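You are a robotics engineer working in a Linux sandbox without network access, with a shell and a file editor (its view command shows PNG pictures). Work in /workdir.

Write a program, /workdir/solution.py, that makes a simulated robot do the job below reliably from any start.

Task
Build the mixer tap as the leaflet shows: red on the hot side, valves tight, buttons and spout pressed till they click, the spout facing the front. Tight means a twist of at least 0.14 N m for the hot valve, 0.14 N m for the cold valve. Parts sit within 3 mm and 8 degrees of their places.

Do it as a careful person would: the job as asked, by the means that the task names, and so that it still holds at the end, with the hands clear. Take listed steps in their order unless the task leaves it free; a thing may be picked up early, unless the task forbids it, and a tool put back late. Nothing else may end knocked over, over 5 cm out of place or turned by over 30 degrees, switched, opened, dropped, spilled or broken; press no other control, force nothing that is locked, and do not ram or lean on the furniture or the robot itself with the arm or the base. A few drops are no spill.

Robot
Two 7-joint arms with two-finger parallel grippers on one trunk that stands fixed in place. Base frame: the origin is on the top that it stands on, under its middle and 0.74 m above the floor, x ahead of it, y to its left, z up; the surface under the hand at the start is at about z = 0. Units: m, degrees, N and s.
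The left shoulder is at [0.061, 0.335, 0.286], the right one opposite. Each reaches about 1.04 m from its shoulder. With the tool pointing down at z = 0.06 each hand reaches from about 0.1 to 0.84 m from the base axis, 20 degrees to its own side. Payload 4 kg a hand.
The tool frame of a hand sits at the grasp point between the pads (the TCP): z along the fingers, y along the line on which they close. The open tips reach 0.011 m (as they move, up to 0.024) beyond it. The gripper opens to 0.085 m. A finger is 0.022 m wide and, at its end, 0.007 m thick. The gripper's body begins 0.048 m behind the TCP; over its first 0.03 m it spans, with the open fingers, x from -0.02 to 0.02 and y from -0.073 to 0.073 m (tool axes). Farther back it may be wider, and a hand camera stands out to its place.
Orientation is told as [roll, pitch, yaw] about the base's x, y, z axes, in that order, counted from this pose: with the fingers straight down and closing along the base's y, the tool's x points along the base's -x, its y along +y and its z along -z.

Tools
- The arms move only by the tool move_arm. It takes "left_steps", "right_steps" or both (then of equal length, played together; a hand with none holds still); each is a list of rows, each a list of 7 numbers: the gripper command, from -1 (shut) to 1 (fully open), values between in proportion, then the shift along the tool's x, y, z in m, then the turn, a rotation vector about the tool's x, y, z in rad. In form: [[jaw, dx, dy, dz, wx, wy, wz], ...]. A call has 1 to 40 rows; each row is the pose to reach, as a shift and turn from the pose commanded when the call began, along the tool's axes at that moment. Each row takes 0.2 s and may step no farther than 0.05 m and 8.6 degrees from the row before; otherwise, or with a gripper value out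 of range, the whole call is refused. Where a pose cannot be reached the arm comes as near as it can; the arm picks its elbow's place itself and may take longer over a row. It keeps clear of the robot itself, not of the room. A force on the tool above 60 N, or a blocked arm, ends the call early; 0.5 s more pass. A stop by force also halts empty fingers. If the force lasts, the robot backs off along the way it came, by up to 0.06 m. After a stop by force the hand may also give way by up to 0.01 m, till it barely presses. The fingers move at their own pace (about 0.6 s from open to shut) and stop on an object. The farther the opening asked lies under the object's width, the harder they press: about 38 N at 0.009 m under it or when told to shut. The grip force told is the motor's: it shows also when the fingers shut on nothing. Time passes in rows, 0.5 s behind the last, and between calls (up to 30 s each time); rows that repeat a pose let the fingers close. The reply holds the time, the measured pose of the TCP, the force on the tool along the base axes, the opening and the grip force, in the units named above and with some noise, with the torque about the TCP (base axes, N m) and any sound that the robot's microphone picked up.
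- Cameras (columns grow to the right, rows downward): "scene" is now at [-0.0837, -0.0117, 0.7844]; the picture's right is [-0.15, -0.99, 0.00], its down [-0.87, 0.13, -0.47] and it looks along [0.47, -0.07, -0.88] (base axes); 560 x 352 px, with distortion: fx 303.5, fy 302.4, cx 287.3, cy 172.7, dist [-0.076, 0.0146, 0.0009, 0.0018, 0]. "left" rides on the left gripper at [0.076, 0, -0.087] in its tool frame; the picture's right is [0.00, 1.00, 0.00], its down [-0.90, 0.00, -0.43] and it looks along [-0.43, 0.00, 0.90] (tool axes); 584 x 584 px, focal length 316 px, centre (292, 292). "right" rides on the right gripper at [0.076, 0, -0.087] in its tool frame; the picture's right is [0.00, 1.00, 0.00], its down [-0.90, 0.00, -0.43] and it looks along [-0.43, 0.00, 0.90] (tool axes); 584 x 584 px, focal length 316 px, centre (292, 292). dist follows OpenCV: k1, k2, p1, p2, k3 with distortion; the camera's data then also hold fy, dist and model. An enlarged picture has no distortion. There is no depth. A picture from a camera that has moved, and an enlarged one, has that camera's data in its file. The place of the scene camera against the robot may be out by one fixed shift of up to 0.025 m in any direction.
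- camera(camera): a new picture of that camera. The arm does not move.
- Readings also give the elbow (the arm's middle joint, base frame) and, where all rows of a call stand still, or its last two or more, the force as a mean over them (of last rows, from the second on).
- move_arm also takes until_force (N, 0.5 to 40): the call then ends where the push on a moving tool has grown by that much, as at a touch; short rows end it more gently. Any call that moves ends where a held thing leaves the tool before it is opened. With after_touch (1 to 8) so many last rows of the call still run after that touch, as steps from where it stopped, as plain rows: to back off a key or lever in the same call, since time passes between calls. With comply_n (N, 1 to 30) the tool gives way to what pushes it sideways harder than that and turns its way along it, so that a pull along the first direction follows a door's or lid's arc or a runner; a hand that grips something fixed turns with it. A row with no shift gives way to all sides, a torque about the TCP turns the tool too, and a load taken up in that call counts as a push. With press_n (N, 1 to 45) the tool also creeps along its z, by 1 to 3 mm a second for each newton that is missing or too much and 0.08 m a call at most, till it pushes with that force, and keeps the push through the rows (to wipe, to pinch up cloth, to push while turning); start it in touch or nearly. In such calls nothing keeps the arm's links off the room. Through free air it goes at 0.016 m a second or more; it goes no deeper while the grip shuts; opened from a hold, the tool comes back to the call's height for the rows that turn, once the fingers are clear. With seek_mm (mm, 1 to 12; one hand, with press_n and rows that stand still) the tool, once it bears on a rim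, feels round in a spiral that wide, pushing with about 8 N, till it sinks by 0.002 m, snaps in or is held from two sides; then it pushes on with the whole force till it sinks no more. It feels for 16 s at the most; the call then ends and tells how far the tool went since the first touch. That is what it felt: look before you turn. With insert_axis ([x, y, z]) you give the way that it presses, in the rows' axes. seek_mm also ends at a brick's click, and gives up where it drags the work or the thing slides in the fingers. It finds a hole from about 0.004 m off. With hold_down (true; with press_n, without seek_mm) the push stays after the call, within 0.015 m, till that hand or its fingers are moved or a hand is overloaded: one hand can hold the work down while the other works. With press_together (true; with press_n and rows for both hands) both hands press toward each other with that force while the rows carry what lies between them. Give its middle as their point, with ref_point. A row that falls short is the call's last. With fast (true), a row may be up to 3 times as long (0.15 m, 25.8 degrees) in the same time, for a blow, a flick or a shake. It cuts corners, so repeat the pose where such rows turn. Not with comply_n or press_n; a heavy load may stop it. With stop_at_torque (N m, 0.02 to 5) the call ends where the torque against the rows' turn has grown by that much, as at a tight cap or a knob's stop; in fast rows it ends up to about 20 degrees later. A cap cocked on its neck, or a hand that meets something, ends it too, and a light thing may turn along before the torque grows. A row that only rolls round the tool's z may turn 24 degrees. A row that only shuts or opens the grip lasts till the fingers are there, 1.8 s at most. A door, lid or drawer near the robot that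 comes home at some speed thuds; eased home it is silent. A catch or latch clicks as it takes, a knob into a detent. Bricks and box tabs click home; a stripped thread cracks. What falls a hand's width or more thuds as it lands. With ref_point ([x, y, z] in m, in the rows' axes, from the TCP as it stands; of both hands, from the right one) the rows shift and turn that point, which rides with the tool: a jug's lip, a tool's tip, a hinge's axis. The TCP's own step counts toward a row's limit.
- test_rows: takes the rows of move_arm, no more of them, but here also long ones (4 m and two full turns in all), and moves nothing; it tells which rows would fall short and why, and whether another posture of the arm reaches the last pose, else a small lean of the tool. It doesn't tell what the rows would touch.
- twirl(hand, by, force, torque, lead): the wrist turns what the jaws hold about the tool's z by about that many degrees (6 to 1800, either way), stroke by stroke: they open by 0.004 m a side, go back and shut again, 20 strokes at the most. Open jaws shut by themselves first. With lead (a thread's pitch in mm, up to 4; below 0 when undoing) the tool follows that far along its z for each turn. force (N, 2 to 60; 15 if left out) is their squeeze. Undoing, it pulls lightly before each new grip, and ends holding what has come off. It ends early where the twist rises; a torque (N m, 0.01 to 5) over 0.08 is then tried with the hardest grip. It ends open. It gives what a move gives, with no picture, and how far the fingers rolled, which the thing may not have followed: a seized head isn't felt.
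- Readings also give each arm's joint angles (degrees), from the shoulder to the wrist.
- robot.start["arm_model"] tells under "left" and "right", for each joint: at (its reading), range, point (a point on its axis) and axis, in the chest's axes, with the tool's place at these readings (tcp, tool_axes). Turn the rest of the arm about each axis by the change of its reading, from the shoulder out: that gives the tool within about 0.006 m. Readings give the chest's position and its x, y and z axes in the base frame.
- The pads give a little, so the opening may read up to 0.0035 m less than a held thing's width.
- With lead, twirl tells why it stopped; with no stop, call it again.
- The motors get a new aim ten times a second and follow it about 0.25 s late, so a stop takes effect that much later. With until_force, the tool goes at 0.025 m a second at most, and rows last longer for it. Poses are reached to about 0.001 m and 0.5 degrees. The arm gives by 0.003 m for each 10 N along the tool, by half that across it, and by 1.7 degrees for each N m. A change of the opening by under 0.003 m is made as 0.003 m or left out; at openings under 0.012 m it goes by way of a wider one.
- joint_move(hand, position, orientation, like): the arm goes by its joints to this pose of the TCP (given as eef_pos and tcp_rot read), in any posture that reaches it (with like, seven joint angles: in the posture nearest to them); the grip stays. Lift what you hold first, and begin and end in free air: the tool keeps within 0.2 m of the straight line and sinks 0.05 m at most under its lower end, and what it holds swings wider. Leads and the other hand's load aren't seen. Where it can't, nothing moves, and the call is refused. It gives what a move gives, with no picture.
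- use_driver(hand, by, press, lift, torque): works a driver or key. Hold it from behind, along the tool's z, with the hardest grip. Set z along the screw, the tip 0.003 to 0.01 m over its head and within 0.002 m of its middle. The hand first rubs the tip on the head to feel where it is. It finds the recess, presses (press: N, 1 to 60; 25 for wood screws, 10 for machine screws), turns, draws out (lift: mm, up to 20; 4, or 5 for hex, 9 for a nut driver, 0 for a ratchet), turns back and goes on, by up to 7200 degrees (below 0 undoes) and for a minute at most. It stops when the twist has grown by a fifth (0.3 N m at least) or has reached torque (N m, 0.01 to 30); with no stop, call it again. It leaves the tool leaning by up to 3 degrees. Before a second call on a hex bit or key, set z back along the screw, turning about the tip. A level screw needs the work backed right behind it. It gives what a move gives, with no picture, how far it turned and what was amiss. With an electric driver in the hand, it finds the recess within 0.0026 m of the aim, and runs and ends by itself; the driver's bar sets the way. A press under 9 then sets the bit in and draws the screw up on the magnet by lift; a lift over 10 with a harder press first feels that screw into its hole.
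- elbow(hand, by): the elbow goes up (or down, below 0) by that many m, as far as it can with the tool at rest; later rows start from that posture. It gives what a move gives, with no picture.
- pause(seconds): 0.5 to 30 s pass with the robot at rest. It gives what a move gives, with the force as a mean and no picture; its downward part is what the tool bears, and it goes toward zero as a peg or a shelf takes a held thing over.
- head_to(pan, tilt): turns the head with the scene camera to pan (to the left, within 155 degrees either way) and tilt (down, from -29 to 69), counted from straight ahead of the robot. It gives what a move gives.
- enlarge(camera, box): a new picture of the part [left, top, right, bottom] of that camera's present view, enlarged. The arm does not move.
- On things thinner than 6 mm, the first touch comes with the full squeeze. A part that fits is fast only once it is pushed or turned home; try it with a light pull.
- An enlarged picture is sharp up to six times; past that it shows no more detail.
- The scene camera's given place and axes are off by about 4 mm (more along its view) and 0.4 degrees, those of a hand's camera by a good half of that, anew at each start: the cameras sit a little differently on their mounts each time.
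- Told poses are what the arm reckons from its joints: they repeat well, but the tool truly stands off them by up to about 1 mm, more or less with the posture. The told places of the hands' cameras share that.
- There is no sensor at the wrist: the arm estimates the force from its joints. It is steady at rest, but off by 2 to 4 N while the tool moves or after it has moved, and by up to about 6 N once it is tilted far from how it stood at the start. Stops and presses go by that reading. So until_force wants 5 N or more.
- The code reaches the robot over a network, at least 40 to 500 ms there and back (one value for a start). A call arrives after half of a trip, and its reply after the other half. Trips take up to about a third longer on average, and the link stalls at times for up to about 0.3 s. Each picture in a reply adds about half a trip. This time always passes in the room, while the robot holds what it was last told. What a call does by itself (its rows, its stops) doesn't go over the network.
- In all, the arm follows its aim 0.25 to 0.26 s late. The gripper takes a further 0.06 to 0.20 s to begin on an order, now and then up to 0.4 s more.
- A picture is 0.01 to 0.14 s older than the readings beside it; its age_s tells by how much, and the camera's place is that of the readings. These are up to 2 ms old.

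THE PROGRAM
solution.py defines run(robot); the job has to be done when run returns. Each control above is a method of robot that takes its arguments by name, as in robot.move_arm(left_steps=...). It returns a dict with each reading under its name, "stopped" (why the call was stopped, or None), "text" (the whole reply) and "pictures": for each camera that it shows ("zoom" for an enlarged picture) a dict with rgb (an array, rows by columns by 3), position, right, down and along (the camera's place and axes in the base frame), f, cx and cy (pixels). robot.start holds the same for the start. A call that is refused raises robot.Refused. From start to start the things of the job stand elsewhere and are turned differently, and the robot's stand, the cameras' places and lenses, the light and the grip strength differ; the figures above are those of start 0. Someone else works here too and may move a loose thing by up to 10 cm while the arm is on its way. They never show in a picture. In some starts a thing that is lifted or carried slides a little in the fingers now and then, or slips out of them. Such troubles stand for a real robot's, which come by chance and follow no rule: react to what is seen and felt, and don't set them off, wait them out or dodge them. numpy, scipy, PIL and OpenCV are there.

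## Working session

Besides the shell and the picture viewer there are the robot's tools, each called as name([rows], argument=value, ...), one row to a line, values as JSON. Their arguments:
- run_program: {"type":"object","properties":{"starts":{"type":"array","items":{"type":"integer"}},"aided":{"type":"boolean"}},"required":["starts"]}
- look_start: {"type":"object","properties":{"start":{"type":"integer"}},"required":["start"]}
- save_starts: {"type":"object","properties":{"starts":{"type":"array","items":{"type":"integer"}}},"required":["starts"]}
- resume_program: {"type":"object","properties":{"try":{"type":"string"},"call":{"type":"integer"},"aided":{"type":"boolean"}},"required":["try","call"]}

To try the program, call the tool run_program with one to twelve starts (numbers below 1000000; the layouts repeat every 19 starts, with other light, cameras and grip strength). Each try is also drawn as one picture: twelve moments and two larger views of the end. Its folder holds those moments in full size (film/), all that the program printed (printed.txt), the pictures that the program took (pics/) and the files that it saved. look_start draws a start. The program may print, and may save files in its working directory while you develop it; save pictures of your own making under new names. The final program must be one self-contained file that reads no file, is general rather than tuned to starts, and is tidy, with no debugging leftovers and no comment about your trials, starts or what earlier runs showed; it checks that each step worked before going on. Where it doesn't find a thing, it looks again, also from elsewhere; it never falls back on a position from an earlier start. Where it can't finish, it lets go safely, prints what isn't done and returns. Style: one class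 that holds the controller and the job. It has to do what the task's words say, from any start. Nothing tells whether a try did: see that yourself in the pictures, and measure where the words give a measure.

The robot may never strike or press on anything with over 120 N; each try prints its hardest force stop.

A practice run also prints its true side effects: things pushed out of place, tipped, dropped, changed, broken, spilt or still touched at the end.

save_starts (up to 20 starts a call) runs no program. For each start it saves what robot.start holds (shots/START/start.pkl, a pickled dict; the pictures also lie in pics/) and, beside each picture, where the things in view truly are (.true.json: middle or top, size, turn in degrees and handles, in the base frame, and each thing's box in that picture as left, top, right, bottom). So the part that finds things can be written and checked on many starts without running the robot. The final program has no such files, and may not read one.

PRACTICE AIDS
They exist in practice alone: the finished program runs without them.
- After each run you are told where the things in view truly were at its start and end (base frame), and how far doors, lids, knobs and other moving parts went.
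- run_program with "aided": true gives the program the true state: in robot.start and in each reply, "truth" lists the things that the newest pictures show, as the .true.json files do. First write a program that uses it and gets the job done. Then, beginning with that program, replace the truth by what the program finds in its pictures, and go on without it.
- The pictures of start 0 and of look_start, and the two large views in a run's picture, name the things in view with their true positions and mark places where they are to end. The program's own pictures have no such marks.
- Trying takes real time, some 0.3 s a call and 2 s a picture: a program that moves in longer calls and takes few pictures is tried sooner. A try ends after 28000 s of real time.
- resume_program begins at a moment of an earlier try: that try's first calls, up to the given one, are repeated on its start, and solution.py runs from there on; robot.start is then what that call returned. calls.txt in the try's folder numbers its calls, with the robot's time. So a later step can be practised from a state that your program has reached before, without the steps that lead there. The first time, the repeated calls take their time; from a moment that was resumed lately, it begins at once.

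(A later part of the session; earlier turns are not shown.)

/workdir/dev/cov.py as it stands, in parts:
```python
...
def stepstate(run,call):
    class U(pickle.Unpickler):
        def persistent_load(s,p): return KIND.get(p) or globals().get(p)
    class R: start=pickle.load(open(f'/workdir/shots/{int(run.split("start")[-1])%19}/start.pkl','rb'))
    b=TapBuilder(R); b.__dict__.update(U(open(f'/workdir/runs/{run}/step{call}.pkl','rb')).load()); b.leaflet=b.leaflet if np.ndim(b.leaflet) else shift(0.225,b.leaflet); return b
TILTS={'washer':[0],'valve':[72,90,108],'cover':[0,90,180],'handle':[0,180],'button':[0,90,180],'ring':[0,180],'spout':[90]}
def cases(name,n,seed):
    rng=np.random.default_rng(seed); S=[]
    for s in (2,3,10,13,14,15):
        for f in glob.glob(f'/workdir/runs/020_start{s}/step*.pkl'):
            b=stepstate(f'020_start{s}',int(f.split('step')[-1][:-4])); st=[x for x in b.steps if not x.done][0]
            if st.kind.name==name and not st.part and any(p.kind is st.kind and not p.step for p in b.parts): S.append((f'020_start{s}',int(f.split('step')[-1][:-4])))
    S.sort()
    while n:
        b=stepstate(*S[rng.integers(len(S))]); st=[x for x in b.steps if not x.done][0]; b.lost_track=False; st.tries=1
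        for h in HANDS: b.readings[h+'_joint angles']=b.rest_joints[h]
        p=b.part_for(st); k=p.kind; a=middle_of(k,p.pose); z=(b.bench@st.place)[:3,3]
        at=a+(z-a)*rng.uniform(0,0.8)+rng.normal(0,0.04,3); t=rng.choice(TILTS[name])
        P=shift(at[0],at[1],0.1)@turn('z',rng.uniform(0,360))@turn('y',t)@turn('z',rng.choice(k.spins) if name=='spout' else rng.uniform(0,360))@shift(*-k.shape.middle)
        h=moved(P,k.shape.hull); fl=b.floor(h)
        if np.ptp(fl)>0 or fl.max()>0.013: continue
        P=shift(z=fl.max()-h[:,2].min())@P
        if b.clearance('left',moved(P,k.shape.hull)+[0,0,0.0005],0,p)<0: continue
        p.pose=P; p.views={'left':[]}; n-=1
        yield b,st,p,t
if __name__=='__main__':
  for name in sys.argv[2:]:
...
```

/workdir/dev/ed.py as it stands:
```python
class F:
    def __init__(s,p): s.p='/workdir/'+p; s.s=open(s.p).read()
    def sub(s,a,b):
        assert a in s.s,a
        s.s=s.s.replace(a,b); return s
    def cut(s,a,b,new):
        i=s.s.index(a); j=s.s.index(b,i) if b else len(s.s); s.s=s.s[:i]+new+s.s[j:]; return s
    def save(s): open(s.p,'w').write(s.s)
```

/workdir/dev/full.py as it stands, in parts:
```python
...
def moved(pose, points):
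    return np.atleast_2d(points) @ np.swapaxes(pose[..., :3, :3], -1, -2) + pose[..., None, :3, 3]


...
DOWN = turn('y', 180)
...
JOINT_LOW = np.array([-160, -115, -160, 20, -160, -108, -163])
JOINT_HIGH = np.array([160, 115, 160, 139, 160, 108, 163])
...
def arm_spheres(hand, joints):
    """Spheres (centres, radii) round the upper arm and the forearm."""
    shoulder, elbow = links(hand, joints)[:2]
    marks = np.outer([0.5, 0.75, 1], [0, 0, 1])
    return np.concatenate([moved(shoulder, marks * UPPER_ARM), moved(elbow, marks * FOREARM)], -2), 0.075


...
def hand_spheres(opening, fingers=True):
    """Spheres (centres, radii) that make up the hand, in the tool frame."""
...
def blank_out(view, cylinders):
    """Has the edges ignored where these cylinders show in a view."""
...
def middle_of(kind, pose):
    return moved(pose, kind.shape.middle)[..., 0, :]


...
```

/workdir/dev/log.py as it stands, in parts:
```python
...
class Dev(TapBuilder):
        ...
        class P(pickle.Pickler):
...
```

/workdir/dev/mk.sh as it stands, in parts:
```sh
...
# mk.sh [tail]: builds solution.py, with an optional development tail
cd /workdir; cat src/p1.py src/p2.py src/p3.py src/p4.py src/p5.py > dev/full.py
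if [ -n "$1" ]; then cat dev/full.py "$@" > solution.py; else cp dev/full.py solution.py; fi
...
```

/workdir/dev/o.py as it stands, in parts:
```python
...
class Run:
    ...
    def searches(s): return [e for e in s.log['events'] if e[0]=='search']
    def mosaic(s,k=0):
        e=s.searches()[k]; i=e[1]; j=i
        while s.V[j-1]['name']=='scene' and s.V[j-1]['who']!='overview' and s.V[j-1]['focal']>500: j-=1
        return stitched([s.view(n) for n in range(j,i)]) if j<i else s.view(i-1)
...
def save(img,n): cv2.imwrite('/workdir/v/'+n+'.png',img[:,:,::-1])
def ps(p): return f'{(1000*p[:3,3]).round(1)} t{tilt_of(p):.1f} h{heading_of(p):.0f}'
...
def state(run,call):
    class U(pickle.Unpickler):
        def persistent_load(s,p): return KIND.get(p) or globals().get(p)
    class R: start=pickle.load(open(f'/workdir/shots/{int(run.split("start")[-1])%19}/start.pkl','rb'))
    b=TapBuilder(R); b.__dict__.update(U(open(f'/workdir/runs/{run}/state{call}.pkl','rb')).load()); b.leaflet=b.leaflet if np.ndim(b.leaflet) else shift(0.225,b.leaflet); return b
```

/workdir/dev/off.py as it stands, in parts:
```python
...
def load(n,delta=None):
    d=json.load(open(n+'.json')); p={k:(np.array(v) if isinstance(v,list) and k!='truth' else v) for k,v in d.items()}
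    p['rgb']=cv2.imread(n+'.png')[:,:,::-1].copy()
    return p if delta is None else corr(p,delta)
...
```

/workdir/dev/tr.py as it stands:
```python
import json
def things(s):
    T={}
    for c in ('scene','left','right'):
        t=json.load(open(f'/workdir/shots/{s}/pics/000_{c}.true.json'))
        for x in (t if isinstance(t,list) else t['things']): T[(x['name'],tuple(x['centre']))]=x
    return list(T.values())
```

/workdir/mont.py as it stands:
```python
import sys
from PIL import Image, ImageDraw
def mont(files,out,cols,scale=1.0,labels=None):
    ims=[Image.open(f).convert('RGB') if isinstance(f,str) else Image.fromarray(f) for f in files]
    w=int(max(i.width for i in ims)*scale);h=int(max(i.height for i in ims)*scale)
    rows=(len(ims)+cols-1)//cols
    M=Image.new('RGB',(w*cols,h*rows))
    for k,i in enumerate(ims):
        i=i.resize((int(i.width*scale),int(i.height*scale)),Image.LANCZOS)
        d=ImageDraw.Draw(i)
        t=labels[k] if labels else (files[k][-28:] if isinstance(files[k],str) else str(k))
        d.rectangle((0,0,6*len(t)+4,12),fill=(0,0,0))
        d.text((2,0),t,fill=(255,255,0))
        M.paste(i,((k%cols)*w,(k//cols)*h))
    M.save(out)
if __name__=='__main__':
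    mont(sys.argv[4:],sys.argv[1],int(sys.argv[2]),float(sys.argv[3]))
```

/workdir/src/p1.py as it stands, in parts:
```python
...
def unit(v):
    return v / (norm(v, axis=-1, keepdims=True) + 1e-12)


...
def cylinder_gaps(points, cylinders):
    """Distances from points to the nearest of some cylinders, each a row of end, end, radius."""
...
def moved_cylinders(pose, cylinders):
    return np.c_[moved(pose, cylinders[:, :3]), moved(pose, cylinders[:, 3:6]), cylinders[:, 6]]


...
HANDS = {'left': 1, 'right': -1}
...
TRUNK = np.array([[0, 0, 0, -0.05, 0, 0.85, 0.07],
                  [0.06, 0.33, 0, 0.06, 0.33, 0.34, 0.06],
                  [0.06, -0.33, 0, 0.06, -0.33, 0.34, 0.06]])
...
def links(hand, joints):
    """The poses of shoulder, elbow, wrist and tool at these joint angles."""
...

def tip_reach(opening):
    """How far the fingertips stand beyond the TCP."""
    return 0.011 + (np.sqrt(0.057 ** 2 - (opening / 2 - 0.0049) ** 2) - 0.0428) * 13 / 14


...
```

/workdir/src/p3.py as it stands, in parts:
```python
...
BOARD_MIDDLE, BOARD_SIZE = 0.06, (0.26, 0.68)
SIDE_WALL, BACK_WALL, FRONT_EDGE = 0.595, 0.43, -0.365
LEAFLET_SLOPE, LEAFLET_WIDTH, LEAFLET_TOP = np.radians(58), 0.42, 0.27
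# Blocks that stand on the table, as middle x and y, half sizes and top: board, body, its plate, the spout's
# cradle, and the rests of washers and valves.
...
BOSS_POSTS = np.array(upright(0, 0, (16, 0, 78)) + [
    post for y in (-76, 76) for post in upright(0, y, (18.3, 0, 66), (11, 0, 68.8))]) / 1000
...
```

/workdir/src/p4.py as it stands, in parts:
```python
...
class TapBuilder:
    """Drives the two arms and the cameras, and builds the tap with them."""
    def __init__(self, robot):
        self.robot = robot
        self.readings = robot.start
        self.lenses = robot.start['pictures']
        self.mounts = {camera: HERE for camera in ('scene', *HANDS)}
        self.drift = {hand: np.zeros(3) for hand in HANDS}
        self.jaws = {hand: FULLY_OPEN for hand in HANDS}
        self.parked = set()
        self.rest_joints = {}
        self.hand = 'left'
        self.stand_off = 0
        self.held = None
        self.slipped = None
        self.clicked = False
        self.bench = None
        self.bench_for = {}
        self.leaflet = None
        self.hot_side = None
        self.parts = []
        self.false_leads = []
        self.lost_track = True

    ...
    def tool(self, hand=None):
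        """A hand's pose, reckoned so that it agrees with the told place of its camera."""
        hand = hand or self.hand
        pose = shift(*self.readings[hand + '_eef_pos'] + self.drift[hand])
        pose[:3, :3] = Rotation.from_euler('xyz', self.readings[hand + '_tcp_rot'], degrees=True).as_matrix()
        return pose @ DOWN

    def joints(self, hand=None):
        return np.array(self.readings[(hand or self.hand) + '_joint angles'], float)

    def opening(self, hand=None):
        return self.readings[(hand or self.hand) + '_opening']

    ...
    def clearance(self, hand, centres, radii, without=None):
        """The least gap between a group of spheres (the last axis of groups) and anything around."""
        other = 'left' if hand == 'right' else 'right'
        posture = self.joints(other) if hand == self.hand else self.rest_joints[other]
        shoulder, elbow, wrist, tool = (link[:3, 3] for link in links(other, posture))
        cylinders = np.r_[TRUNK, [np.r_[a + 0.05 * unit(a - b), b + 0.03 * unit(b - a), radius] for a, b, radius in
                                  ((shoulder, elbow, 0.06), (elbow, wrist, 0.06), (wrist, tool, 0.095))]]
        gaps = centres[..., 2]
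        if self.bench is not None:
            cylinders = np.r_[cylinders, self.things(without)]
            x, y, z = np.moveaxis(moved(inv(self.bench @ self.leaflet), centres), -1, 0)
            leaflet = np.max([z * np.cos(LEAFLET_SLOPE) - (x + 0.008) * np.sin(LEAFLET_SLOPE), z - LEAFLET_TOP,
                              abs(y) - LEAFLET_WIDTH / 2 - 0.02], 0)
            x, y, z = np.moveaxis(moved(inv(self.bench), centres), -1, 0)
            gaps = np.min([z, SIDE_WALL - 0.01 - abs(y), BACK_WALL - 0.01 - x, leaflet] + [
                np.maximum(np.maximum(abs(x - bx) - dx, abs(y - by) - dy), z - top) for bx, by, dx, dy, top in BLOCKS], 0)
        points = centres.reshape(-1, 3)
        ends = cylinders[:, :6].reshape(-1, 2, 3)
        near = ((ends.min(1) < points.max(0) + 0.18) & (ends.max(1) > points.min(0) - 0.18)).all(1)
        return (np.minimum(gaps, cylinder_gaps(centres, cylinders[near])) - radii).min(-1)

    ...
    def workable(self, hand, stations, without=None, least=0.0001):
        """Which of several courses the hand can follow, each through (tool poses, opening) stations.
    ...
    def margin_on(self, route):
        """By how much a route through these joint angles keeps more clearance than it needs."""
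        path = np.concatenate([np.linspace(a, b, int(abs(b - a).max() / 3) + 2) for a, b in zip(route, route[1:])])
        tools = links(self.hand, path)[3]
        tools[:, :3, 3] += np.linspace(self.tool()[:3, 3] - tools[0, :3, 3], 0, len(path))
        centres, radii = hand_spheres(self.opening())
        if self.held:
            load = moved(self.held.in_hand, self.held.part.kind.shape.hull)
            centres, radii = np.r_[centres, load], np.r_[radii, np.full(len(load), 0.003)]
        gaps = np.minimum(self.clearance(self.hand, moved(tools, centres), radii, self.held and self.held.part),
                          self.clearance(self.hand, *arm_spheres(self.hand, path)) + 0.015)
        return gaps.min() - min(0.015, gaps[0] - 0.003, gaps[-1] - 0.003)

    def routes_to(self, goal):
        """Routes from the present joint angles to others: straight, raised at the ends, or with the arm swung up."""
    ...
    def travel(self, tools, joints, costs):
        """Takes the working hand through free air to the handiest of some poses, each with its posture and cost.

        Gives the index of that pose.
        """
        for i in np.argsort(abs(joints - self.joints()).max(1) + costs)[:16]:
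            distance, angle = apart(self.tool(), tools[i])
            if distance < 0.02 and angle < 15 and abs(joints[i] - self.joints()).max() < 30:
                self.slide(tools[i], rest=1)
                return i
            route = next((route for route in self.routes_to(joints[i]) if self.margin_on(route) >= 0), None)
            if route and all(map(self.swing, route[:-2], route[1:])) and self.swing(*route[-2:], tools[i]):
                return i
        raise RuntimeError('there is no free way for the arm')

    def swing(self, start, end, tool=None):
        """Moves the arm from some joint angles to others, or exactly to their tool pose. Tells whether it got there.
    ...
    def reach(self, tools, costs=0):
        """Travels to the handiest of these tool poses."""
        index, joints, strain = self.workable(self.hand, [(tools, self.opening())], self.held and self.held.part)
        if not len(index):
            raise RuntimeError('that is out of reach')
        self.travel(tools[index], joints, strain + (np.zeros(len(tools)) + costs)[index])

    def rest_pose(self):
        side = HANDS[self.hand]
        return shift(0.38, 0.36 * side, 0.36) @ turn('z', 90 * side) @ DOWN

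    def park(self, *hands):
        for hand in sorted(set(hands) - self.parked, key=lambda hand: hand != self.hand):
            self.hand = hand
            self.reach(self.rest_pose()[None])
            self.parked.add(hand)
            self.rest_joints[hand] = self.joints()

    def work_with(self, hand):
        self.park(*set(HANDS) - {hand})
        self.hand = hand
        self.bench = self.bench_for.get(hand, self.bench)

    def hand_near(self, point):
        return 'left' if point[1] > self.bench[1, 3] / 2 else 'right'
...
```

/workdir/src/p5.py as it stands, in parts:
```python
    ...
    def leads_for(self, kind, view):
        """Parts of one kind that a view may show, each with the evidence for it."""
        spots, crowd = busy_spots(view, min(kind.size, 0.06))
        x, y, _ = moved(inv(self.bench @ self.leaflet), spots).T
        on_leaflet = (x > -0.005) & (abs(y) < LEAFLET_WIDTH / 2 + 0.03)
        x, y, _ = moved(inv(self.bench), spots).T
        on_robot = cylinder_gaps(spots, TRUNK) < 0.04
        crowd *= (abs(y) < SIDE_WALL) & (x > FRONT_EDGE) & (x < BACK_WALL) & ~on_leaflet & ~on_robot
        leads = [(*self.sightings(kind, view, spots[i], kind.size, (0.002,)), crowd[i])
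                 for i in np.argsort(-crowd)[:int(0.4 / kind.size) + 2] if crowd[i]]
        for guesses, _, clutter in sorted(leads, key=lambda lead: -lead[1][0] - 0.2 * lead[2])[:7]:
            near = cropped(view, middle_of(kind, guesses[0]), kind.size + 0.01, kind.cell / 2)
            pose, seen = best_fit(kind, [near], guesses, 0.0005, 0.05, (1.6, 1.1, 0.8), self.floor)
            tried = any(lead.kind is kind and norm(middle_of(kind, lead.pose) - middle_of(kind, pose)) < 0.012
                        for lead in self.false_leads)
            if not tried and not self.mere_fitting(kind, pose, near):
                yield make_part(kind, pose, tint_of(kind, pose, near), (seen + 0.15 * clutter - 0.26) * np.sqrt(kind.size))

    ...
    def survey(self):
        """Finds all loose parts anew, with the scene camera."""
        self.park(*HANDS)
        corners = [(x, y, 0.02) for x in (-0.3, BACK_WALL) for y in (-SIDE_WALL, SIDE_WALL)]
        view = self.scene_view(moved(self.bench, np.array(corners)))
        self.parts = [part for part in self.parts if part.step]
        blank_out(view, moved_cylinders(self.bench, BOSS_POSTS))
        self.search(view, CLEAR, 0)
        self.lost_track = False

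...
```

```bash
cd /workdir && export OPENBLAS_NUM_THREADS=1 && cat > dev/t1.py <<'E'
exec(open('/workdir/dev/o.py').read())
b=state('021_start35',222); print(b.hand,b.joints(),ps(b.tool()@DOWN),b.readings['left_elbow'],b.parked)
i,J,S=b.workable(b.hand,[(b.rest_pose()[None],b.opening())]); print(J,S)
q=b.joints(); c,r=hand_spheres(b.opening())
print('now hand',b.clearance('left',moved(b.tool(),c),r),'arm',b.clearance('left',*arm_spheres('left',q)))
for j in J[:2]: print([round(1000*b.margin_on(r)) for r in b.routes_to(j)])
rng=np.random.default_rng(0); t0=time.time(); ok=0
for k in range(200):
    j=J[k%len(J)]; via=np.clip(q+(j-q)*rng.uniform(0,1,7)+rng.normal(0,20,7),JOINT_LOW+5,JOINT_HIGH-5)
    ok+=b.margin_on([q,via,j])>=0
print(ok,time.time()-t0)
E
python3 dev/t1.py; grep -A3 "search" runs/021_start35/log.txt | head; grep -B7 -A3 "fingers met\|did not close" runs/021_start{20,24,37}/log.txt | cut -c10-200
```

```text
left [143.3  24.1 -40.8 137.4 -21.6  56.5   2. ] [-40.7 464.6 177.1] t45.0 h9 [-0.07, 0.2239, 0.6721] {'right'}
[[  -5.36    1.25    0.     95.36    0.     83.39   95.36]
 [ -82.07    9.56  -88.35   95.36    9.6    84.44   82.8 ]
 [  71.35    9.56   88.35   95.36   -9.6    84.44  107.91]
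 [ 100.61  -20.13   80.93   95.36   19.88   88.07   69.04]
 [-111.32  -20.13  -80.93   95.36  -19.88   88.07  121.67]
 [-119.21  -34.    -69.95   95.36  -31.92   96.51  138.93]
 [-119.21  -34.    -69.95   95.36  148.08  -96.51  -41.07]] [ 0.    6.    6.   12.8  12.8  25.51 63.59]
now hand 0.047713879080892405 arm 0.06448834481177614
[-128, -137, -119, -130, -113, -128, -72, -129, -141, -122, -133, -119, -76, -113, -80, -72, -91, -84, -66, -50, -44, -72, -113]
[-117, -127, -108, -142, -101, -117, -95, -117, -129, -108, -117, -108, -100, -101, -103, -95, -92, -96, -90, -105, -90, -136, -101]
1 3.655380964279175
[  80.8 c50 cpu14] search
      look#24x1 washer seen 0.90 [240.6 174.1  21. ] t0.0 h0 | err [ 0.6 -0.9  0. ] true tilt 0 yaw -90.0
        feel  [ 0.4 -0.8  0.1] 0.2
        feel  [-0.1  0.1 -0. ] 0.3
start20/log.txt-      look#87x1 button seen 0.78 [265.5 -86.  115.7] t0.0 h-0 | err [ 0.5 -0.   1.7] true tilt 0 yaw -50.0
start20/log.txt-[ 684.6 c312 cpu28]    done cold button [-0.9  0.4  1.8] t0.0 h0
start20/log.txt-[ 684.6 c312 cpu28] == ring
start20/log.txt-      look#88x1 ring seen 0.78 [ 381.1 -115.4   11.9] t0.0 h-0 | err [ 1.1 -0.4 -0.1] true tilt 0 yaw 22.0
start20/log.txt-        feel  [ 0.4  0.2 -0.2] 0.3
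start20/log.txt-        feel  [-0.5 -0.4  0.3] 0.3
start20/log.txt-        feel  [-0.2 -0.4 -0.2] 0.5
start20/log.txt:ring: the fingers did not close on it
start20/log.txt-[ 699.7 c321 cpu29] dump 7 grasp < grasp < take < fetch < install < install < attempt
start20/log.txt-[ 702.5 c323 cpu29] == ring
start20/log.txt-      look#89x1 ring seen 0.77 [ 362. -163.   12.] t0.0 h-103 | err [ 1.  -0.1 -0. ] true tilt 0 yaw 22.0

start24/log.txt-      look#56x1 cover seen 0.58 [315.6 -35.7  48.3] t0.0 h-0 | err [-0.4 -0.7 -0.2] true tilt 0 yaw 149.0
start24/log.txt-[ 518.1 c203 cpu23]    done cold cover [0.5 1.  0.2] t0.0 h0
start24/log.txt-[ 518.1 c203 cpu23] == cold handle
start24/log.txt-      look#57x1 handle seen 0.75 [ 398.6 -224.4   12. ] t0.0 h8 | err [-0.4 -0.4 -0. ] true tilt 0 yaw -81.0
start24/log.txt-        feel  [-0.4  0.2  0.1] 0.6
start24/log.txt-        feel  [ 0.6  0.1 -0.1] 0.5
start24/log.txt-        feel TOUCH [0.6 0.4 4.3] 0.2
start24/log.txt:cold handle: the fingers met something
start24/log.txt-[ 530.1 c210 cpu24] dump 7 grasp < grasp < take < fetch < install < install < attempt
start24/log.txt-[ 532.9 c212 cpu24] == cold handle
start24/log.txt-[ 541.3 c224 cpu29] search

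start37/log.txt-        feel  [-0.2 -0.3 -0.3] 0.2
start37/log.txt-        feel  [-0.1  0.5 -0.4] 0.5
start37/log.txt-[ 838.7 c386 cpu41] grasped spout right lean 0 cost 0.0 opening 0.0196 tool [263.9  -9.5 210.9] t0.9 h-147
start37/log.txt-[ 841.0 c387 cpu41]      {'stop_at_torque': 1} went [ 0.1 -0.2  0. ] 32.6 [-0.52, -0.34, 0.14]
start37/log.txt-      look#111c spout seen 0.40 [264.5  -8.6  58.1] t1.1 h-1 | err [ 1.8  2.4 -0.1] true tilt 3 yaw -89.0
start37/log.txt-      look#112c spout seen 0.42 [264.5  -8.5  58. ] t1.0 h-1 | err [ 2.   2.7 -0.1] true tilt 3 yaw -89.0
start37/log.txt-        feel TOUCH [ 0.3 -0.4  9.5] 0.3
start37/log.txt:spout: the fingers met something
start37/log.txt-[ 852.5 c394 cpu41] dump 7 grasp < grasp < take < fasten < install < install < attempt
start37/log.txt-[ 855.7 c396 cpu41] == spout
start37/log.txt-      look#113c spout seen 0.40 [264.5  -8.9  58. ] t1.0 h2 | err [ 2.   0.8 -0.1] true tilt 3 yaw -89.0
```

```bash
cd /workdir && cat > dev/e1.py <<'E'
from ed import F
f=F('src/p1.py')
f.sub('''def tip_reach(opening):''','''def arm_cylinders(hand, joints):
    """Cylinders round the upper arm, the forearm and the hand."""
    ends = [link[:3, 3] for link in links(hand, joints)]
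    return np.array([np.r_[a + 0.05 * unit(a - b), b + 0.03 * unit(b - a), radius]
                     for a, b, radius in zip(ends, ends[1:], (0.06, 0.06, 0.095))])


def tip_reach(opening):''').save()
f=F('src/p3.py')
f.sub("SIDE_WALL, BACK_WALL, FRONT_EDGE = 0.595, 0.43, -0.365\n","SIDE_WALL, BACK_WALL, FRONT_EDGE = 0.595, 0.43, -0.365\nSURE_WIDTH = 0.49  # room to either side of the robot that is taken to be free till the bench is found\n").save()
f=F('src/p4.py')
f.cut("        shoulder, elbow, wrist, tool = (link[:3, 3] for link in links(other, posture))","        if self.bench is not None:",'''        cylinders = np.r_[TRUNK, arm_cylinders(other, posture)]
        gaps = np.minimum(centres[..., 2], SURE_WIDTH - abs(centres[..., 1]))
''')
f.sub('''        gaps = np.minimum(self.clearance(self.hand, moved(tools, centres), radii, self.held and self.held.part),
                          self.clearance(self.hand, *arm_spheres(self.hand, path)) + 0.015)
        return gaps.min() - min(0.015, gaps[0] - 0.003, gaps[-1] - 0.003)
''','''        return min(gaps.min() - min(0.015, gaps[0] - 0.003, gaps[-1] - 0.003) for gaps in (
            self.clearance(self.hand, moved(tools, centres), radii, self.held and self.held.part),
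            self.clearance(self.hand, *arm_spheres(self.hand, path)) + 0.015))
''')
f.sub("        self.rest_joints = {}\n","        self.rest_joints = {}\n        self.trail = []\n")
f.sub('''            if route and all(map(self.swing, route[:-2], route[1:])) and self.swing(*route[-2:], tools[i]):
                return i
''','''            if route and all(map(self.swing, route[:-2], route[1:])) and self.swing(*route[-2:], tools[i]):
                self.trail += route[:-1]
                return i
''')
f.cut("    def park(self, *hands):","    def work_with",'''    def park(self, *hands):
        """Takes these hands out of the way. An arm that finds no way there first goes back the way it came."""
        for self.hand in sorted(set(hands) - self.parked, key=lambda hand: hand != self.hand):
            while self.hand not in self.parked:
                try:
                    self.reach(self.rest_pose()[None])
                    self.parked.add(self.hand)
                except RuntimeError:
                    if not self.trail or not self.swing(self.joints(), self.trail.pop()):
                        raise
            self.rest_joints[self.hand], self.trail = self.joints(), []

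''').save()
f=F('src/p5.py')
f.sub("on_robot = cylinder_gaps(spots, TRUNK) < 0.04","on_robot = cylinder_gaps(spots, TRUNK) < 0")
f.sub('''        blank_out(view, moved_cylinders(self.bench, BOSS_POSTS))
''','''        blank_out(view, np.concatenate([moved_cylinders(self.bench, BOSS_POSTS), TRUNK[1:]]
                                       + [arm_cylinders(hand, self.joints(hand)) for hand in HANDS]))
''').save()
E
cd dev && python3 e1.py && cd .. && export OPENBLAS_NUM_THREADS=1 && cat > dev/t1.py <<'E'
exec(open('/workdir/dev/o.py').read())
b=state('021_start35',222); r=Run('021_start35'); v=r.mosaic(0)
b.readings['left_joint angles']=b.rest_joints['left']
b.parts=[]; b.false_leads=[]; b.park=lambda *a:0; b.scene_view=lambda p:v; b.survey()
for p in b.parts: print(p.kind.name,ps(p.pose),round(p.evidence,3))
im=v.rgb[...,:3]//(2-v.rgb[...,3:]); save(cv2.resize(im,None,fx=1100/im.shape[1],fy=1100/im.shape[1],interpolation=cv2.INTER_AREA),'a')
E
python3 dev/t1.py; grep -A8 "fingers met" runs/021_start24/log.txt | cut -c1-160; grep -B7 -A7 "not where" runs/021_start{26,30}/log.txt | grep "look#\|not where" | cut -c10-160
```

```text
spout [361.1 132.5  25.7] t90.2 h-179 0.148
valve [ 315.9 -195.9   14.5] t0.0 h0 0.119
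valve [315.3 175.5  14.5] t0.0 h0 0.113
washer [240.5 175.4  21. ] t0.0 h0 0.087
washer [ 241.2 -196.4   21. ] t0.0 h0 0.085
ring [ 353.5 -133.7   12. ] t0.0 h0 0.082
handle [ 326.6 -286.    12. ] t0.0 h20 0.072
button [406.4 251.4  12. ] t0.0 h0 0.063
handle [312.6 293.1  12. ] t0.0 h45 0.062
cover [485.5 308.4  24.3] t84.6 h-2 0.06
button [ 407.3 -271.3   12. ] t0.0 h0 0.048
cover [ 164.6 -292.5   26.5] t90.0 h-171 0.041
cold handle: the fingers met something
[ 530.1 c210 cpu24] dump 7 grasp < grasp < take < fetch < install < install < attempt
[ 532.9 c212 cpu24] == cold handle
[ 541.3 c224 cpu29] search
      look#68x1 handle seen 0.76 [ 398.6 -224.4   12. ] t0.0 h98 | err [-0.4 -0.4 -0. ] true tilt 0 yaw -81.0
        feel  [0.4 0.3 0.4] 0.3
        feel  [-0.5  0.2 -0.5] 0.4
        feel  [ 0.7 -0.   0.2] 0.4
[ 564.1 c231 cpu30] grasped handle right lean 0 cost 0.0 opening 0.036 tool [ 399.  -224.5   38.1] t0.2 h-127
start26/log.txt-      look#43x1 valve seen 0.78 [314.7 165.4  57. ] t0.0 h-0 | err [-0.3 -0.6  0.6] true tilt 0 yaw -152.0
start26/log.txt-      look#44x1 cover seen 0.70 [294.2 365.   12. ] t0.0 h0 | err [-0.8 -0.  -0.5] true tilt 0 yaw -90.0
start26/log.txt-      look#45x1 cover seen 0.18 [306.3 358.4  45.8] t82.5 h83 | err [-20.8  51.5  12.9] true tilt 0 yaw -90.0
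start26/log.txt-      look#46x1 cover seen 0.12 [304.7 322.4  48.7] t95.4 h104 | err [-47.9  31.1  10.4] true tilt 0 yaw -88.0
start26/log.txt-      look#47x1 cover seen 0.22 [317.  358.4  59.6] t174.3 h-53 | err [-27.9  43.3   0.2] true tilt 0 yaw -88.0
start26/log.txt:hot cover: it is not where it was expected
start26/log.txt-      look#55x1 cover seen 0.65 [347.2 313.9  12. ] t0.0 h-0 | err [ 0.2 -0.1 -0.5] true tilt 0 yaw -88.0
start26/log.txt-      look#85x1 button seen 0.80 [314.1 164.6 115.7] t0.0 h-0 | err [-0.9 -1.4  1.7] true tilt 0 yaw 9.0
start26/log.txt-      look#86x1 button seen 0.14 [715.1 643.2   9.8] t95.0 h94 | err [ 399.7  483.2 -110.7] true tilt 0 yaw 9.0
start26/log.txt-      look#87x1 button seen 0.09 [695.5 636.9  10.5] t22.7 h-136 | err [ 378.6  469.5 -104. ] true tilt 0 yaw 9.0
start26/log.txt-      look#88x1 button seen 0.23 [677.2 598.2   8.1] t23.2 h-46 | err [ 363.6  430.3 -106.3] true tilt 0 yaw 9.0
start26/log.txt:cold button: it is not where it was expected
start26/log.txt-      look#96x1 button seen 0.86 [ 458.7 -141.5   12.1] t0.0 h-0 | err [-1.3 -0.5  0.1] true tilt 0 yaw 90.0
start30/log.txt-      look#80x1 button seen 0.32 [ 448.9 -202.4   12. ] t0.0 h-0 | err [ 38.9 -27.4  -0. ] true tilt 0 yaw -174.0
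start30/log.txt-      look#80x2 button seen -0.14 [ 441.8 -190.7   12.1] t0.0 h-0 | err [ 31.8 -15.7   0.1] true tilt 0 yaw -174.0
start30/log.txt-      look#81x1 button seen 0.35 [ 452.1 -211.1   29.5] t172.7 h-142 | err [ 42.4 -36.8   5.5] true tilt 0 yaw -174.0
start30/log.txt-      look#81x2 button seen 0.34 [ 452.5 -210.6   28.6] t167.6 h-104 | err [ 43.3 -36.6   4.8] true tilt 0 yaw -174.0
start30/log.txt-      look#82x1 button seen 0.03 [ 446.  -210.2   12. ] t0.0 h-0 | err [ 36.  -35.2  -0. ] true tilt 0 yaw -174.0
start30/log.txt-      look#83x1 button seen 0.01 [ 458.9 -224.5   12. ] t0.0 h-0 | err [ 48.9 -49.5  -0. ] true tilt 0 yaw -174.0
start30/log.txt-      look#84x1 button seen 0.02 [ 456.5 -226.2   33.4] t89.9 h59 | err [ 49.6 -46.1  15.4] true tilt 0 yaw -174.0
start30/log.txt:cold button: it is not where it was expected
start30/log.txt-      look#98x1 button seen 0.88 [ 410.2 -175.6   12.1] t0.0 h-0 | err [ 0.2 -0.6  0.1] true tilt 0 yaw -174.0
```

View /workdir/v/a.png

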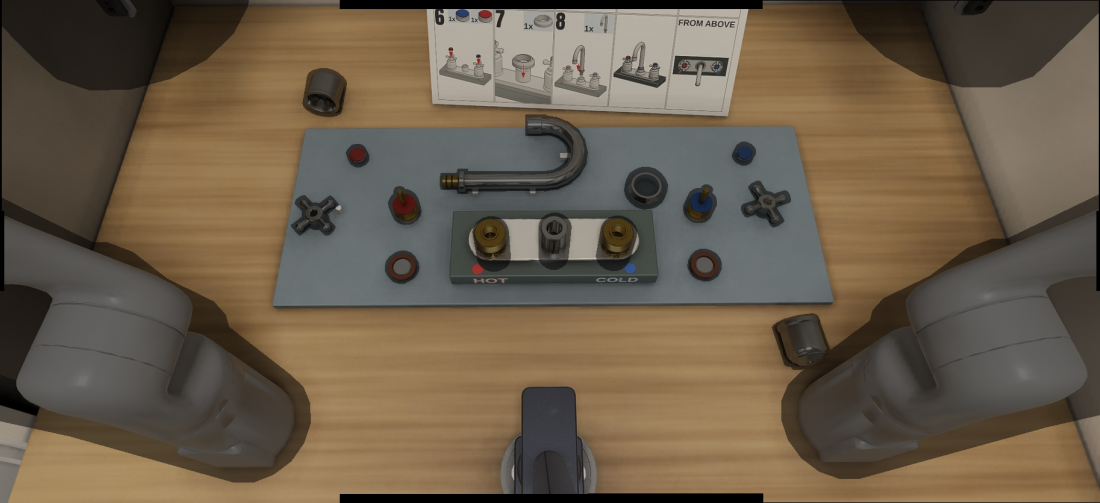

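```bash
cd /workdir && export OPENBLAS_NUM_THREADS=1 && cat > dev/sv.py <<'E'
import sys; A=sys.argv[1:]; sys.argv=sys.argv[:1]
exec(open('/workdir/dev/cov.py').read().replace("__name__=='__main__'","0"))
for d in sorted(glob.glob('/workdir/runs/'+A[0]))[int(A[1])::2]:
    n=d.split('/')[-1]; r=Run(n); c=min(int(f.split('step')[-1][:-4]) for f in glob.glob(d+'/step*.pkl')); b=stepstate(n,c); v=r.mosaic(0)
    for h in HANDS: b.readings[h+'_joint angles']=b.rest_joints[h]
    b.parts=[]; b.false_leads=[]; b.park=lambda *a:0; b.scene_view=lambda p:v; b.survey()
    T=r.V[r.searches()[0][1]-1]['truth']; out=[]; ev=[]
    for p in b.parts:
        m=middle_of(p.kind,p.pose); e=min([norm(m-t['centre']) for t in T if p.kind.name==t['name'].split()[-1]]+[9])
        if e>0.015: out.append(f'FALSE {p.kind.name} {(1000*moved(inv(b.bench),m)[0]).round()} ev {p.evidence:.3f}')
        else: ev.append((round(p.evidence,3),p.kind.name))
    print(n,len(b.parts),'least',[(float(a),k) for a,k in sorted(ev)[:2]],out,flush=True)
E
(python3 dev/sv.py '02[01]*' 0 > v/c1.txt 2>&1 &); python3 dev/sv.py '02[01]*' 1 > v/c2.txt 2>&1; while pgrep -f sv.py >/dev/null; do sleep 2; done; cat v/c1.txt v/c2.txt
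```

```text
020_start10 12 least [(0.041, 'handle'), (0.051, 'button')] []
020_start14 12 least [(0.036, 'handle'), (0.049, 'button')] []
020_start17 12 least [(0.052, 'button'), (0.055, 'handle')] []
020_start2 12 least [(0.05, 'button'), (0.059, 'button')] ['FALSE handle [ 142. -346.   33.] ev 0.020']
020_start4 12 least [(0.036, 'cover'), (0.044, 'handle')] []
020_start6 12 least [(0.05, 'button'), (0.057, 'handle')] []
021_start19 12 least [(0.018, 'handle'), (0.048, 'button')] []
021_start24 12 least [(0.048, 'button'), (0.06, 'button')] []
021_start26 12 least [(0.033, 'handle'), (0.049, 'button')] ['FALSE cover [  4. 295.  39.] ev 0.038']
021_start28 12 least [(0.044, 'button'), (0.054, 'handle')] []
021_start31 12 least [(0.046, 'button'), (0.06, 'button')] []
021_start36 12 least [(0.045, 'handle'), (0.047, 'button')] []
020_start13 12 least [(0.031, 'handle'), (0.05, 'button')] []
020_start15 12 least [(0.056, 'button'), (0.057, 'button')] ['FALSE handle [ 118. -226.   21.] ev 0.014']
020_start18 12 least [(0.03, 'handle'), (0.049, 'button')] []
020_start3 12 least [(0.049, 'button'), (0.049, 'handle')] []
020_start5 12 least [(0.047, 'button'), (0.059, 'button')] []
020_start7 12 least [(0.049, 'button'), (0.057, 'handle')] []
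021_start20 12 least [(0.051, 'button'), (0.06, 'button')] []
021_start25 12 least [(0.047, 'button'), (0.058, 'button')] []
021_start27 12 least [(0.05, 'button'), (0.059, 'handle')] []
021_start30 12 least [(0.048, 'button'), (0.062, 'button')] []
021_start35 12 least [(0.041, 'cover'), (0.048, 'button')] []
021_start37 12 least [(0.025, 'handle'), (0.051, 'button')] []
```

save_starts(starts=[38,50,54,56,69,73,75,88,92,94,107,111])

```text
shots/38: start.pkl, pics/000_scene.true.json, pics/000_right.true.json, pics/000_left.true.json
shots/50: start.pkl, pics/000_scene.true.json, pics/000_right.true.json, pics/000_left.true.json
shots/54: start.pkl, pics/000_scene.true.json, pics/000_right.true.json, pics/000_left.true.json
shots/56: start.pkl, pics/000_scene.true.json, pics/000_right.true.json, pics/000_left.true.json
shots/69: start.pkl, pics/000_scene.true.json, pics/000_right.true.json, pics/000_left.true.json
shots/73: start.pkl, pics/000_scene.true.json, pics/000_right.true.json, pics/000_left.true.json
shots/75: start.pkl, pics/000_scene.true.json, pics/000_right.true.json, pics/000_left.true.json
shots/88: start.pkl, pics/000_scene.true.json, pics/000_right.true.json, pics/000_left.true.json
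shots/92: start.pkl, pics/000_scene.true.json, pics/000_right.true.json, pics/000_left.true.json
shots/94: start.pkl, pics/000_scene.true.json, pics/000_right.true.json, pics/000_left.true.json
shots/107: start.pkl, pics/000_scene.true.json, pics/000_right.true.json, pics/000_left.true.json
shots/111: start.pkl, pics/000_scene.true.json, pics/000_right.true.json, pics/000_left.true.json
```

```bash
cd /workdir && export OPENBLAS_NUM_THREADS=1 && cat > dev/t1.py <<'E'
exec(open('/workdir/dev/o.py').read())
OY={0:-.01,1:-.01,2:.09,3:.09,4:-.01,5:.04,6:.04,7:.09,8:.09,9:-.06,10:-.01,11:.04,12:-.06,13:.04,14:.04,15:.09,16:-.01,17:.04,18:-.01}
for d in sorted(glob.glob('/workdir/shots/*/start.pkl'),key=lambda d:int(d.split('/')[-2])):
    s=int(d.split('/')[-2])
    class R:
        start=pickle.load(open(d,'rb'))
        class Refused(Exception): pass
    b=TapBuilder(R); log=[]
    def call(control,hand,position,orientation,like):
        q0=b.joints(hand); P=links(hand,np.linspace(q0,like,20)); w=0.595-abs(P[1][:,1,3]-OY[s%19])
        log.append(f'{hand[0]} sweep {abs(q0-like).max():.0f} wall {w[0]*1000:.0f}/{w.min()*1000:.0f}/{w[-1]*1000:.0f} z {P[3][:,2,3].min():.2f}')
        b.readings={**b.readings,hand+'_joint angles':like,hand+'_eef_pos':position,hand+'_tcp_rot':orientation}; return {'stopped':None}
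    b.call=call
    try: b.park(*HANDS)
    except RuntimeError as e: log.append(str(e))
    print(s,log)
E
sleep 20; python3 dev/t1.py
```

```text
0 ['l sweep 47 wall 318/253/254 z 0.32', 'r sweep 42 wall 72/72/341 z 0.34']
1 ['l sweep 42 wall 293/254/254 z 0.32', 'r sweep 104 wall 499/390/390 z 0.32', 'r sweep 104 wall 390/206/206 z 0.36']
2 ['l sweep 59 wall 333/333/354 z 0.30', 'r sweep 44 wall 186/173/174 z 0.32']
3 ['l sweep 8 wall 237/237/264 z 0.29', 'l sweep 53 wall 264/252/286 z 0.34', 'r sweep 57 wall 99/99/174 z 0.26']
4 ['l sweep 48 wall 339/254/254 z 0.36', 'r sweep 104 wall 494/387/387 z 0.32', 'r sweep 104 wall 387/206/206 z 0.36']
5 ['l sweep 50 wall 300/300/304 z 0.29', 'r sweep 55 wall 81/80/166 z 0.34', 'r sweep 19 wall 166/156/156 z 0.36']
6 ['l sweep 52 wall 301/301/304 z 0.31', 'r sweep 31 wall 121/121/169 z 0.26', 'r sweep 67 wall 169/126/156 z 0.36']
7 ['l sweep 9 wall 236/236/265 z 0.35', 'l sweep 57 wall 265/257/286 z 0.36', 'r sweep 47 wall 161/161/174 z 0.26']
8 ['l sweep 55 wall 351/351/354 z 0.31', 'r sweep 56 wall 105/105/174 z 0.27']
9 ['l sweep 45 wall 322/203/204 z 0.30', 'r sweep 12 wall 381/355/355 z 0.33', 'r sweep 59 wall 355/314/314 z 0.37', 'r sweep 59 wall 314/284/284 z 0.37', 'r sweep 59 wall 284/268/268 z 0.39', 'r sweep 59 wall 268/265/266 z 0.42', 'r sweep 19 wall 266/256/256 z 0.36']
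10 ['l sweep 43 wall 291/254/254 z 0.36', 'r sweep 108 wall 529/383/383 z 0.35', 'r sweep 108 wall 383/206/206 z 0.36']
11 ['l sweep 49 wall 263/263/304 z 0.27', 'r sweep 50 wall 194/194/224 z 0.33']
12 ['l sweep 38 wall 294/204/204 z 0.36', 'r sweep 47 wall 79/79/391 z 0.31']
13 ['l sweep 45 wall 311/302/304 z 0.31', 'r sweep 47 wall 208/208/224 z 0.30']
14 ['l sweep 53 wall 303/302/304 z 0.33', 'r sweep 18 wall 124/124/161 z 0.31', 'r sweep 66 wall 161/124/156 z 0.36']
15 ['l sweep 55 wall 344/344/354 z 0.32', 'r sweep 51 wall 147/147/174 z 0.35']
16 ['l sweep 43 wall 289/254/254 z 0.36', 'r sweep 50 wall 110/110/341 z 0.36']
17 ['l sweep 41 wall 342/304/304 z 0.33', 'r sweep 19 wall 122/122/158 z 0.33', 'r sweep 68 wall 158/125/156 z 0.36']
18 ['l sweep 45 wall 342/254/254 z 0.36', 'r sweep 47 wall 92/92/341 z 0.35']
38 ['l sweep 44 wall 278/253/254 z 0.27', 'r sweep 51 wall 99/99/341 z 0.34']
50 ['l sweep 47 wall 355/203/204 z 0.28', 'r sweep 57 wall 358/320/320 z 0.34', 'r sweep 57 wall 320/287/287 z 0.33', 'r sweep 57 wall 287/264/264 z 0.33', 'r sweep 57 wall 264/256/256 z 0.34']
54 ['l sweep 45 wall 326/254/254 z 0.36', 'r sweep 54 wall 82/82/206 z 0.29']
56 ['l sweep 48 wall 315/253/254 z 0.30', 'r sweep 45 wall 85/85/341 z 0.34']
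69 ['l sweep 58 wall 380/203/204 z 0.29', 'r sweep 58 wall 365/321/321 z 0.35', 'r sweep 58 wall 321/285/285 z 0.35', 'r sweep 58 wall 285/264/264 z 0.35', 'r sweep 58 wall 264/260/261 z 0.38', 'r sweep 9 wall 261/256/256 z 0.36']
73 ['l sweep 42 wall 302/254/254 z 0.36', 'r sweep 59 wall 335/307/307 z 0.28', 'r sweep 59 wall 307/286/286 z 0.29', 'r sweep 59 wall 286/275/275 z 0.31', 'r sweep 59 wall 275/273/274 z 0.34']
75 ['l sweep 46 wall 363/254/254 z 0.36', 'r sweep 61 wall 118/118/206 z 0.34']
88 ['l sweep 49 wall 355/204/204 z 0.36', 'there is no free way for the arm']
92 ['l sweep 44 wall 339/254/254 z 0.36', 'r sweep 64 wall 357/357/366 z 0.28', 'r sweep 64 wall 366/365/365 z 0.32', 'r sweep 64 wall 365/355/355 z 0.36', 'r sweep 64 wall 355/337/337 z 0.39', 'r sweep 9 wall 337/337/341 z 0.36']
94 ['l sweep 42 wall 290/253/254 z 0.27', 'r sweep 64 wall 375/375/384 z 0.28', 'r sweep 64 wall 384/380/380 z 0.31', 'r sweep 64 wall 380/365/365 z 0.34', 'r sweep 64 wall 365/341/341 z 0.35']
107 ['l sweep 41 wall 309/204/204 z 0.36', 'r sweep 10 wall 299/280/280 z 0.27', 'r sweep 57 wall 280/243/243 z 0.32', 'r sweep 57 wall 243/230/230 z 0.34', 'r sweep 57 wall 230/230/239 z 0.39', 'r sweep 57 wall 239/239/266 z 0.43', 'r sweep 19 wall 266/256/256 z 0.36']
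111 ['l sweep 43 wall 292/254/254 z 0.34', 'r sweep 104 wall 499/391/391 z 0.30', 'r sweep 104 wall 391/206/206 z 0.35']
```

```bash
cd /workdir && export OPENBLAS_NUM_THREADS=1 && cat > dev/t2.py <<'E'
exec(open('/workdir/dev/o.py').read())
for s in (88,9,50,107,1):
    class R: start=pickle.load(open(f'/workdir/shots/{s}/start.pkl','rb'))
    b=TapBuilder(R); b.readings['left_joint angles']=[-5,1,0,95,0,83,95]; b.hand='right'; q=b.joints()
    print(s,q,ps(b.tool()@DOWN),b.readings['right_elbow'])
    i,J,S=b.workable(b.hand,[(b.rest_pose()[None],b.opening())])
    c,r=hand_spheres(b.opening()); print('  now hand',b.clearance('right',moved(b.tool(),c),r),'arm',b.clearance('right',*arm_spheres('right',q)))
    if s==88:
      for j in J: print('  ',j.round(),[round(1000*b.margin_on(r)) for r in b.routes_to(j)][::3])
E
python3 dev/t2.py
```

```text
88 [  45.1   14.5   75.1   91.7  -14.1   84.6 -149.1] [ 418.1 -413.2  351.7] t0.1 h0 [0.146, -0.2581, 0.692]
  now hand 0.00216249999999997 arm -0.0009264920334790955
   [-5.  1.  0. 95.  0. 83. 95.] [-14, -11, -14, -15, -12, -14, -148, -228]
   [-82.  10. -88.  95.  10.  84.  83.] [-15, -11, -15, -18, -14, -15, -148, -228]
   [ 71.  10.  88.  95. -10.  84. 108.] [-5, -5, -5, -5, -5, -5, -148, -272]
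   [-111.  -20.  -81.   95.  -20.   88.  122.] [-71, -77, -71, -58, -74, -71, -148, -228]
   [-119.  -34.  -70.   95.  -32.   97.  139.] [-95, -77, -95, -78, -99, -95, -152, -228]
   [-119.  -34.  -70.   95.  148.  -97.  -41.] [-274, -133, -274, -281, -279, -274, -269, -228]
9 [  24.7   18.4   59.5   89.7  -15.9   81.  -144. ] [ 443.9 -457.6  323.6] t0.1 h0 [0.1888, -0.2801, 0.683]
  now hand -0.04214170031227869 arm -0.04206028080845274
50 [  22.7   11.6   57.3   86.4   -9.8   87.3 -145.4] [ 408.7 -475.5  371.4] t0.0 h0 [0.146, -0.3031, 0.6971]
  now hand -0.06013749999999994 arm -0.060272541439925706
107 [  -6.7   32.4   35.9   75.4  -18.7   78.  -137.8] [ 518.5 -564.8  262.2] t0.1 h0 [0.286, -0.3631, 0.6391]
  now hand -0.14932920033131725 arm -0.14765698450018588
1 [-128.   -42.4  -74.2   96.7  -40.9   95.5 -125.7] [ 417.6 -347.5  309.2] t0.1 h0 [0.23, -0.097, 0.592]
  now hand 0.06772937898938859 arm 0.05452823211535472
```

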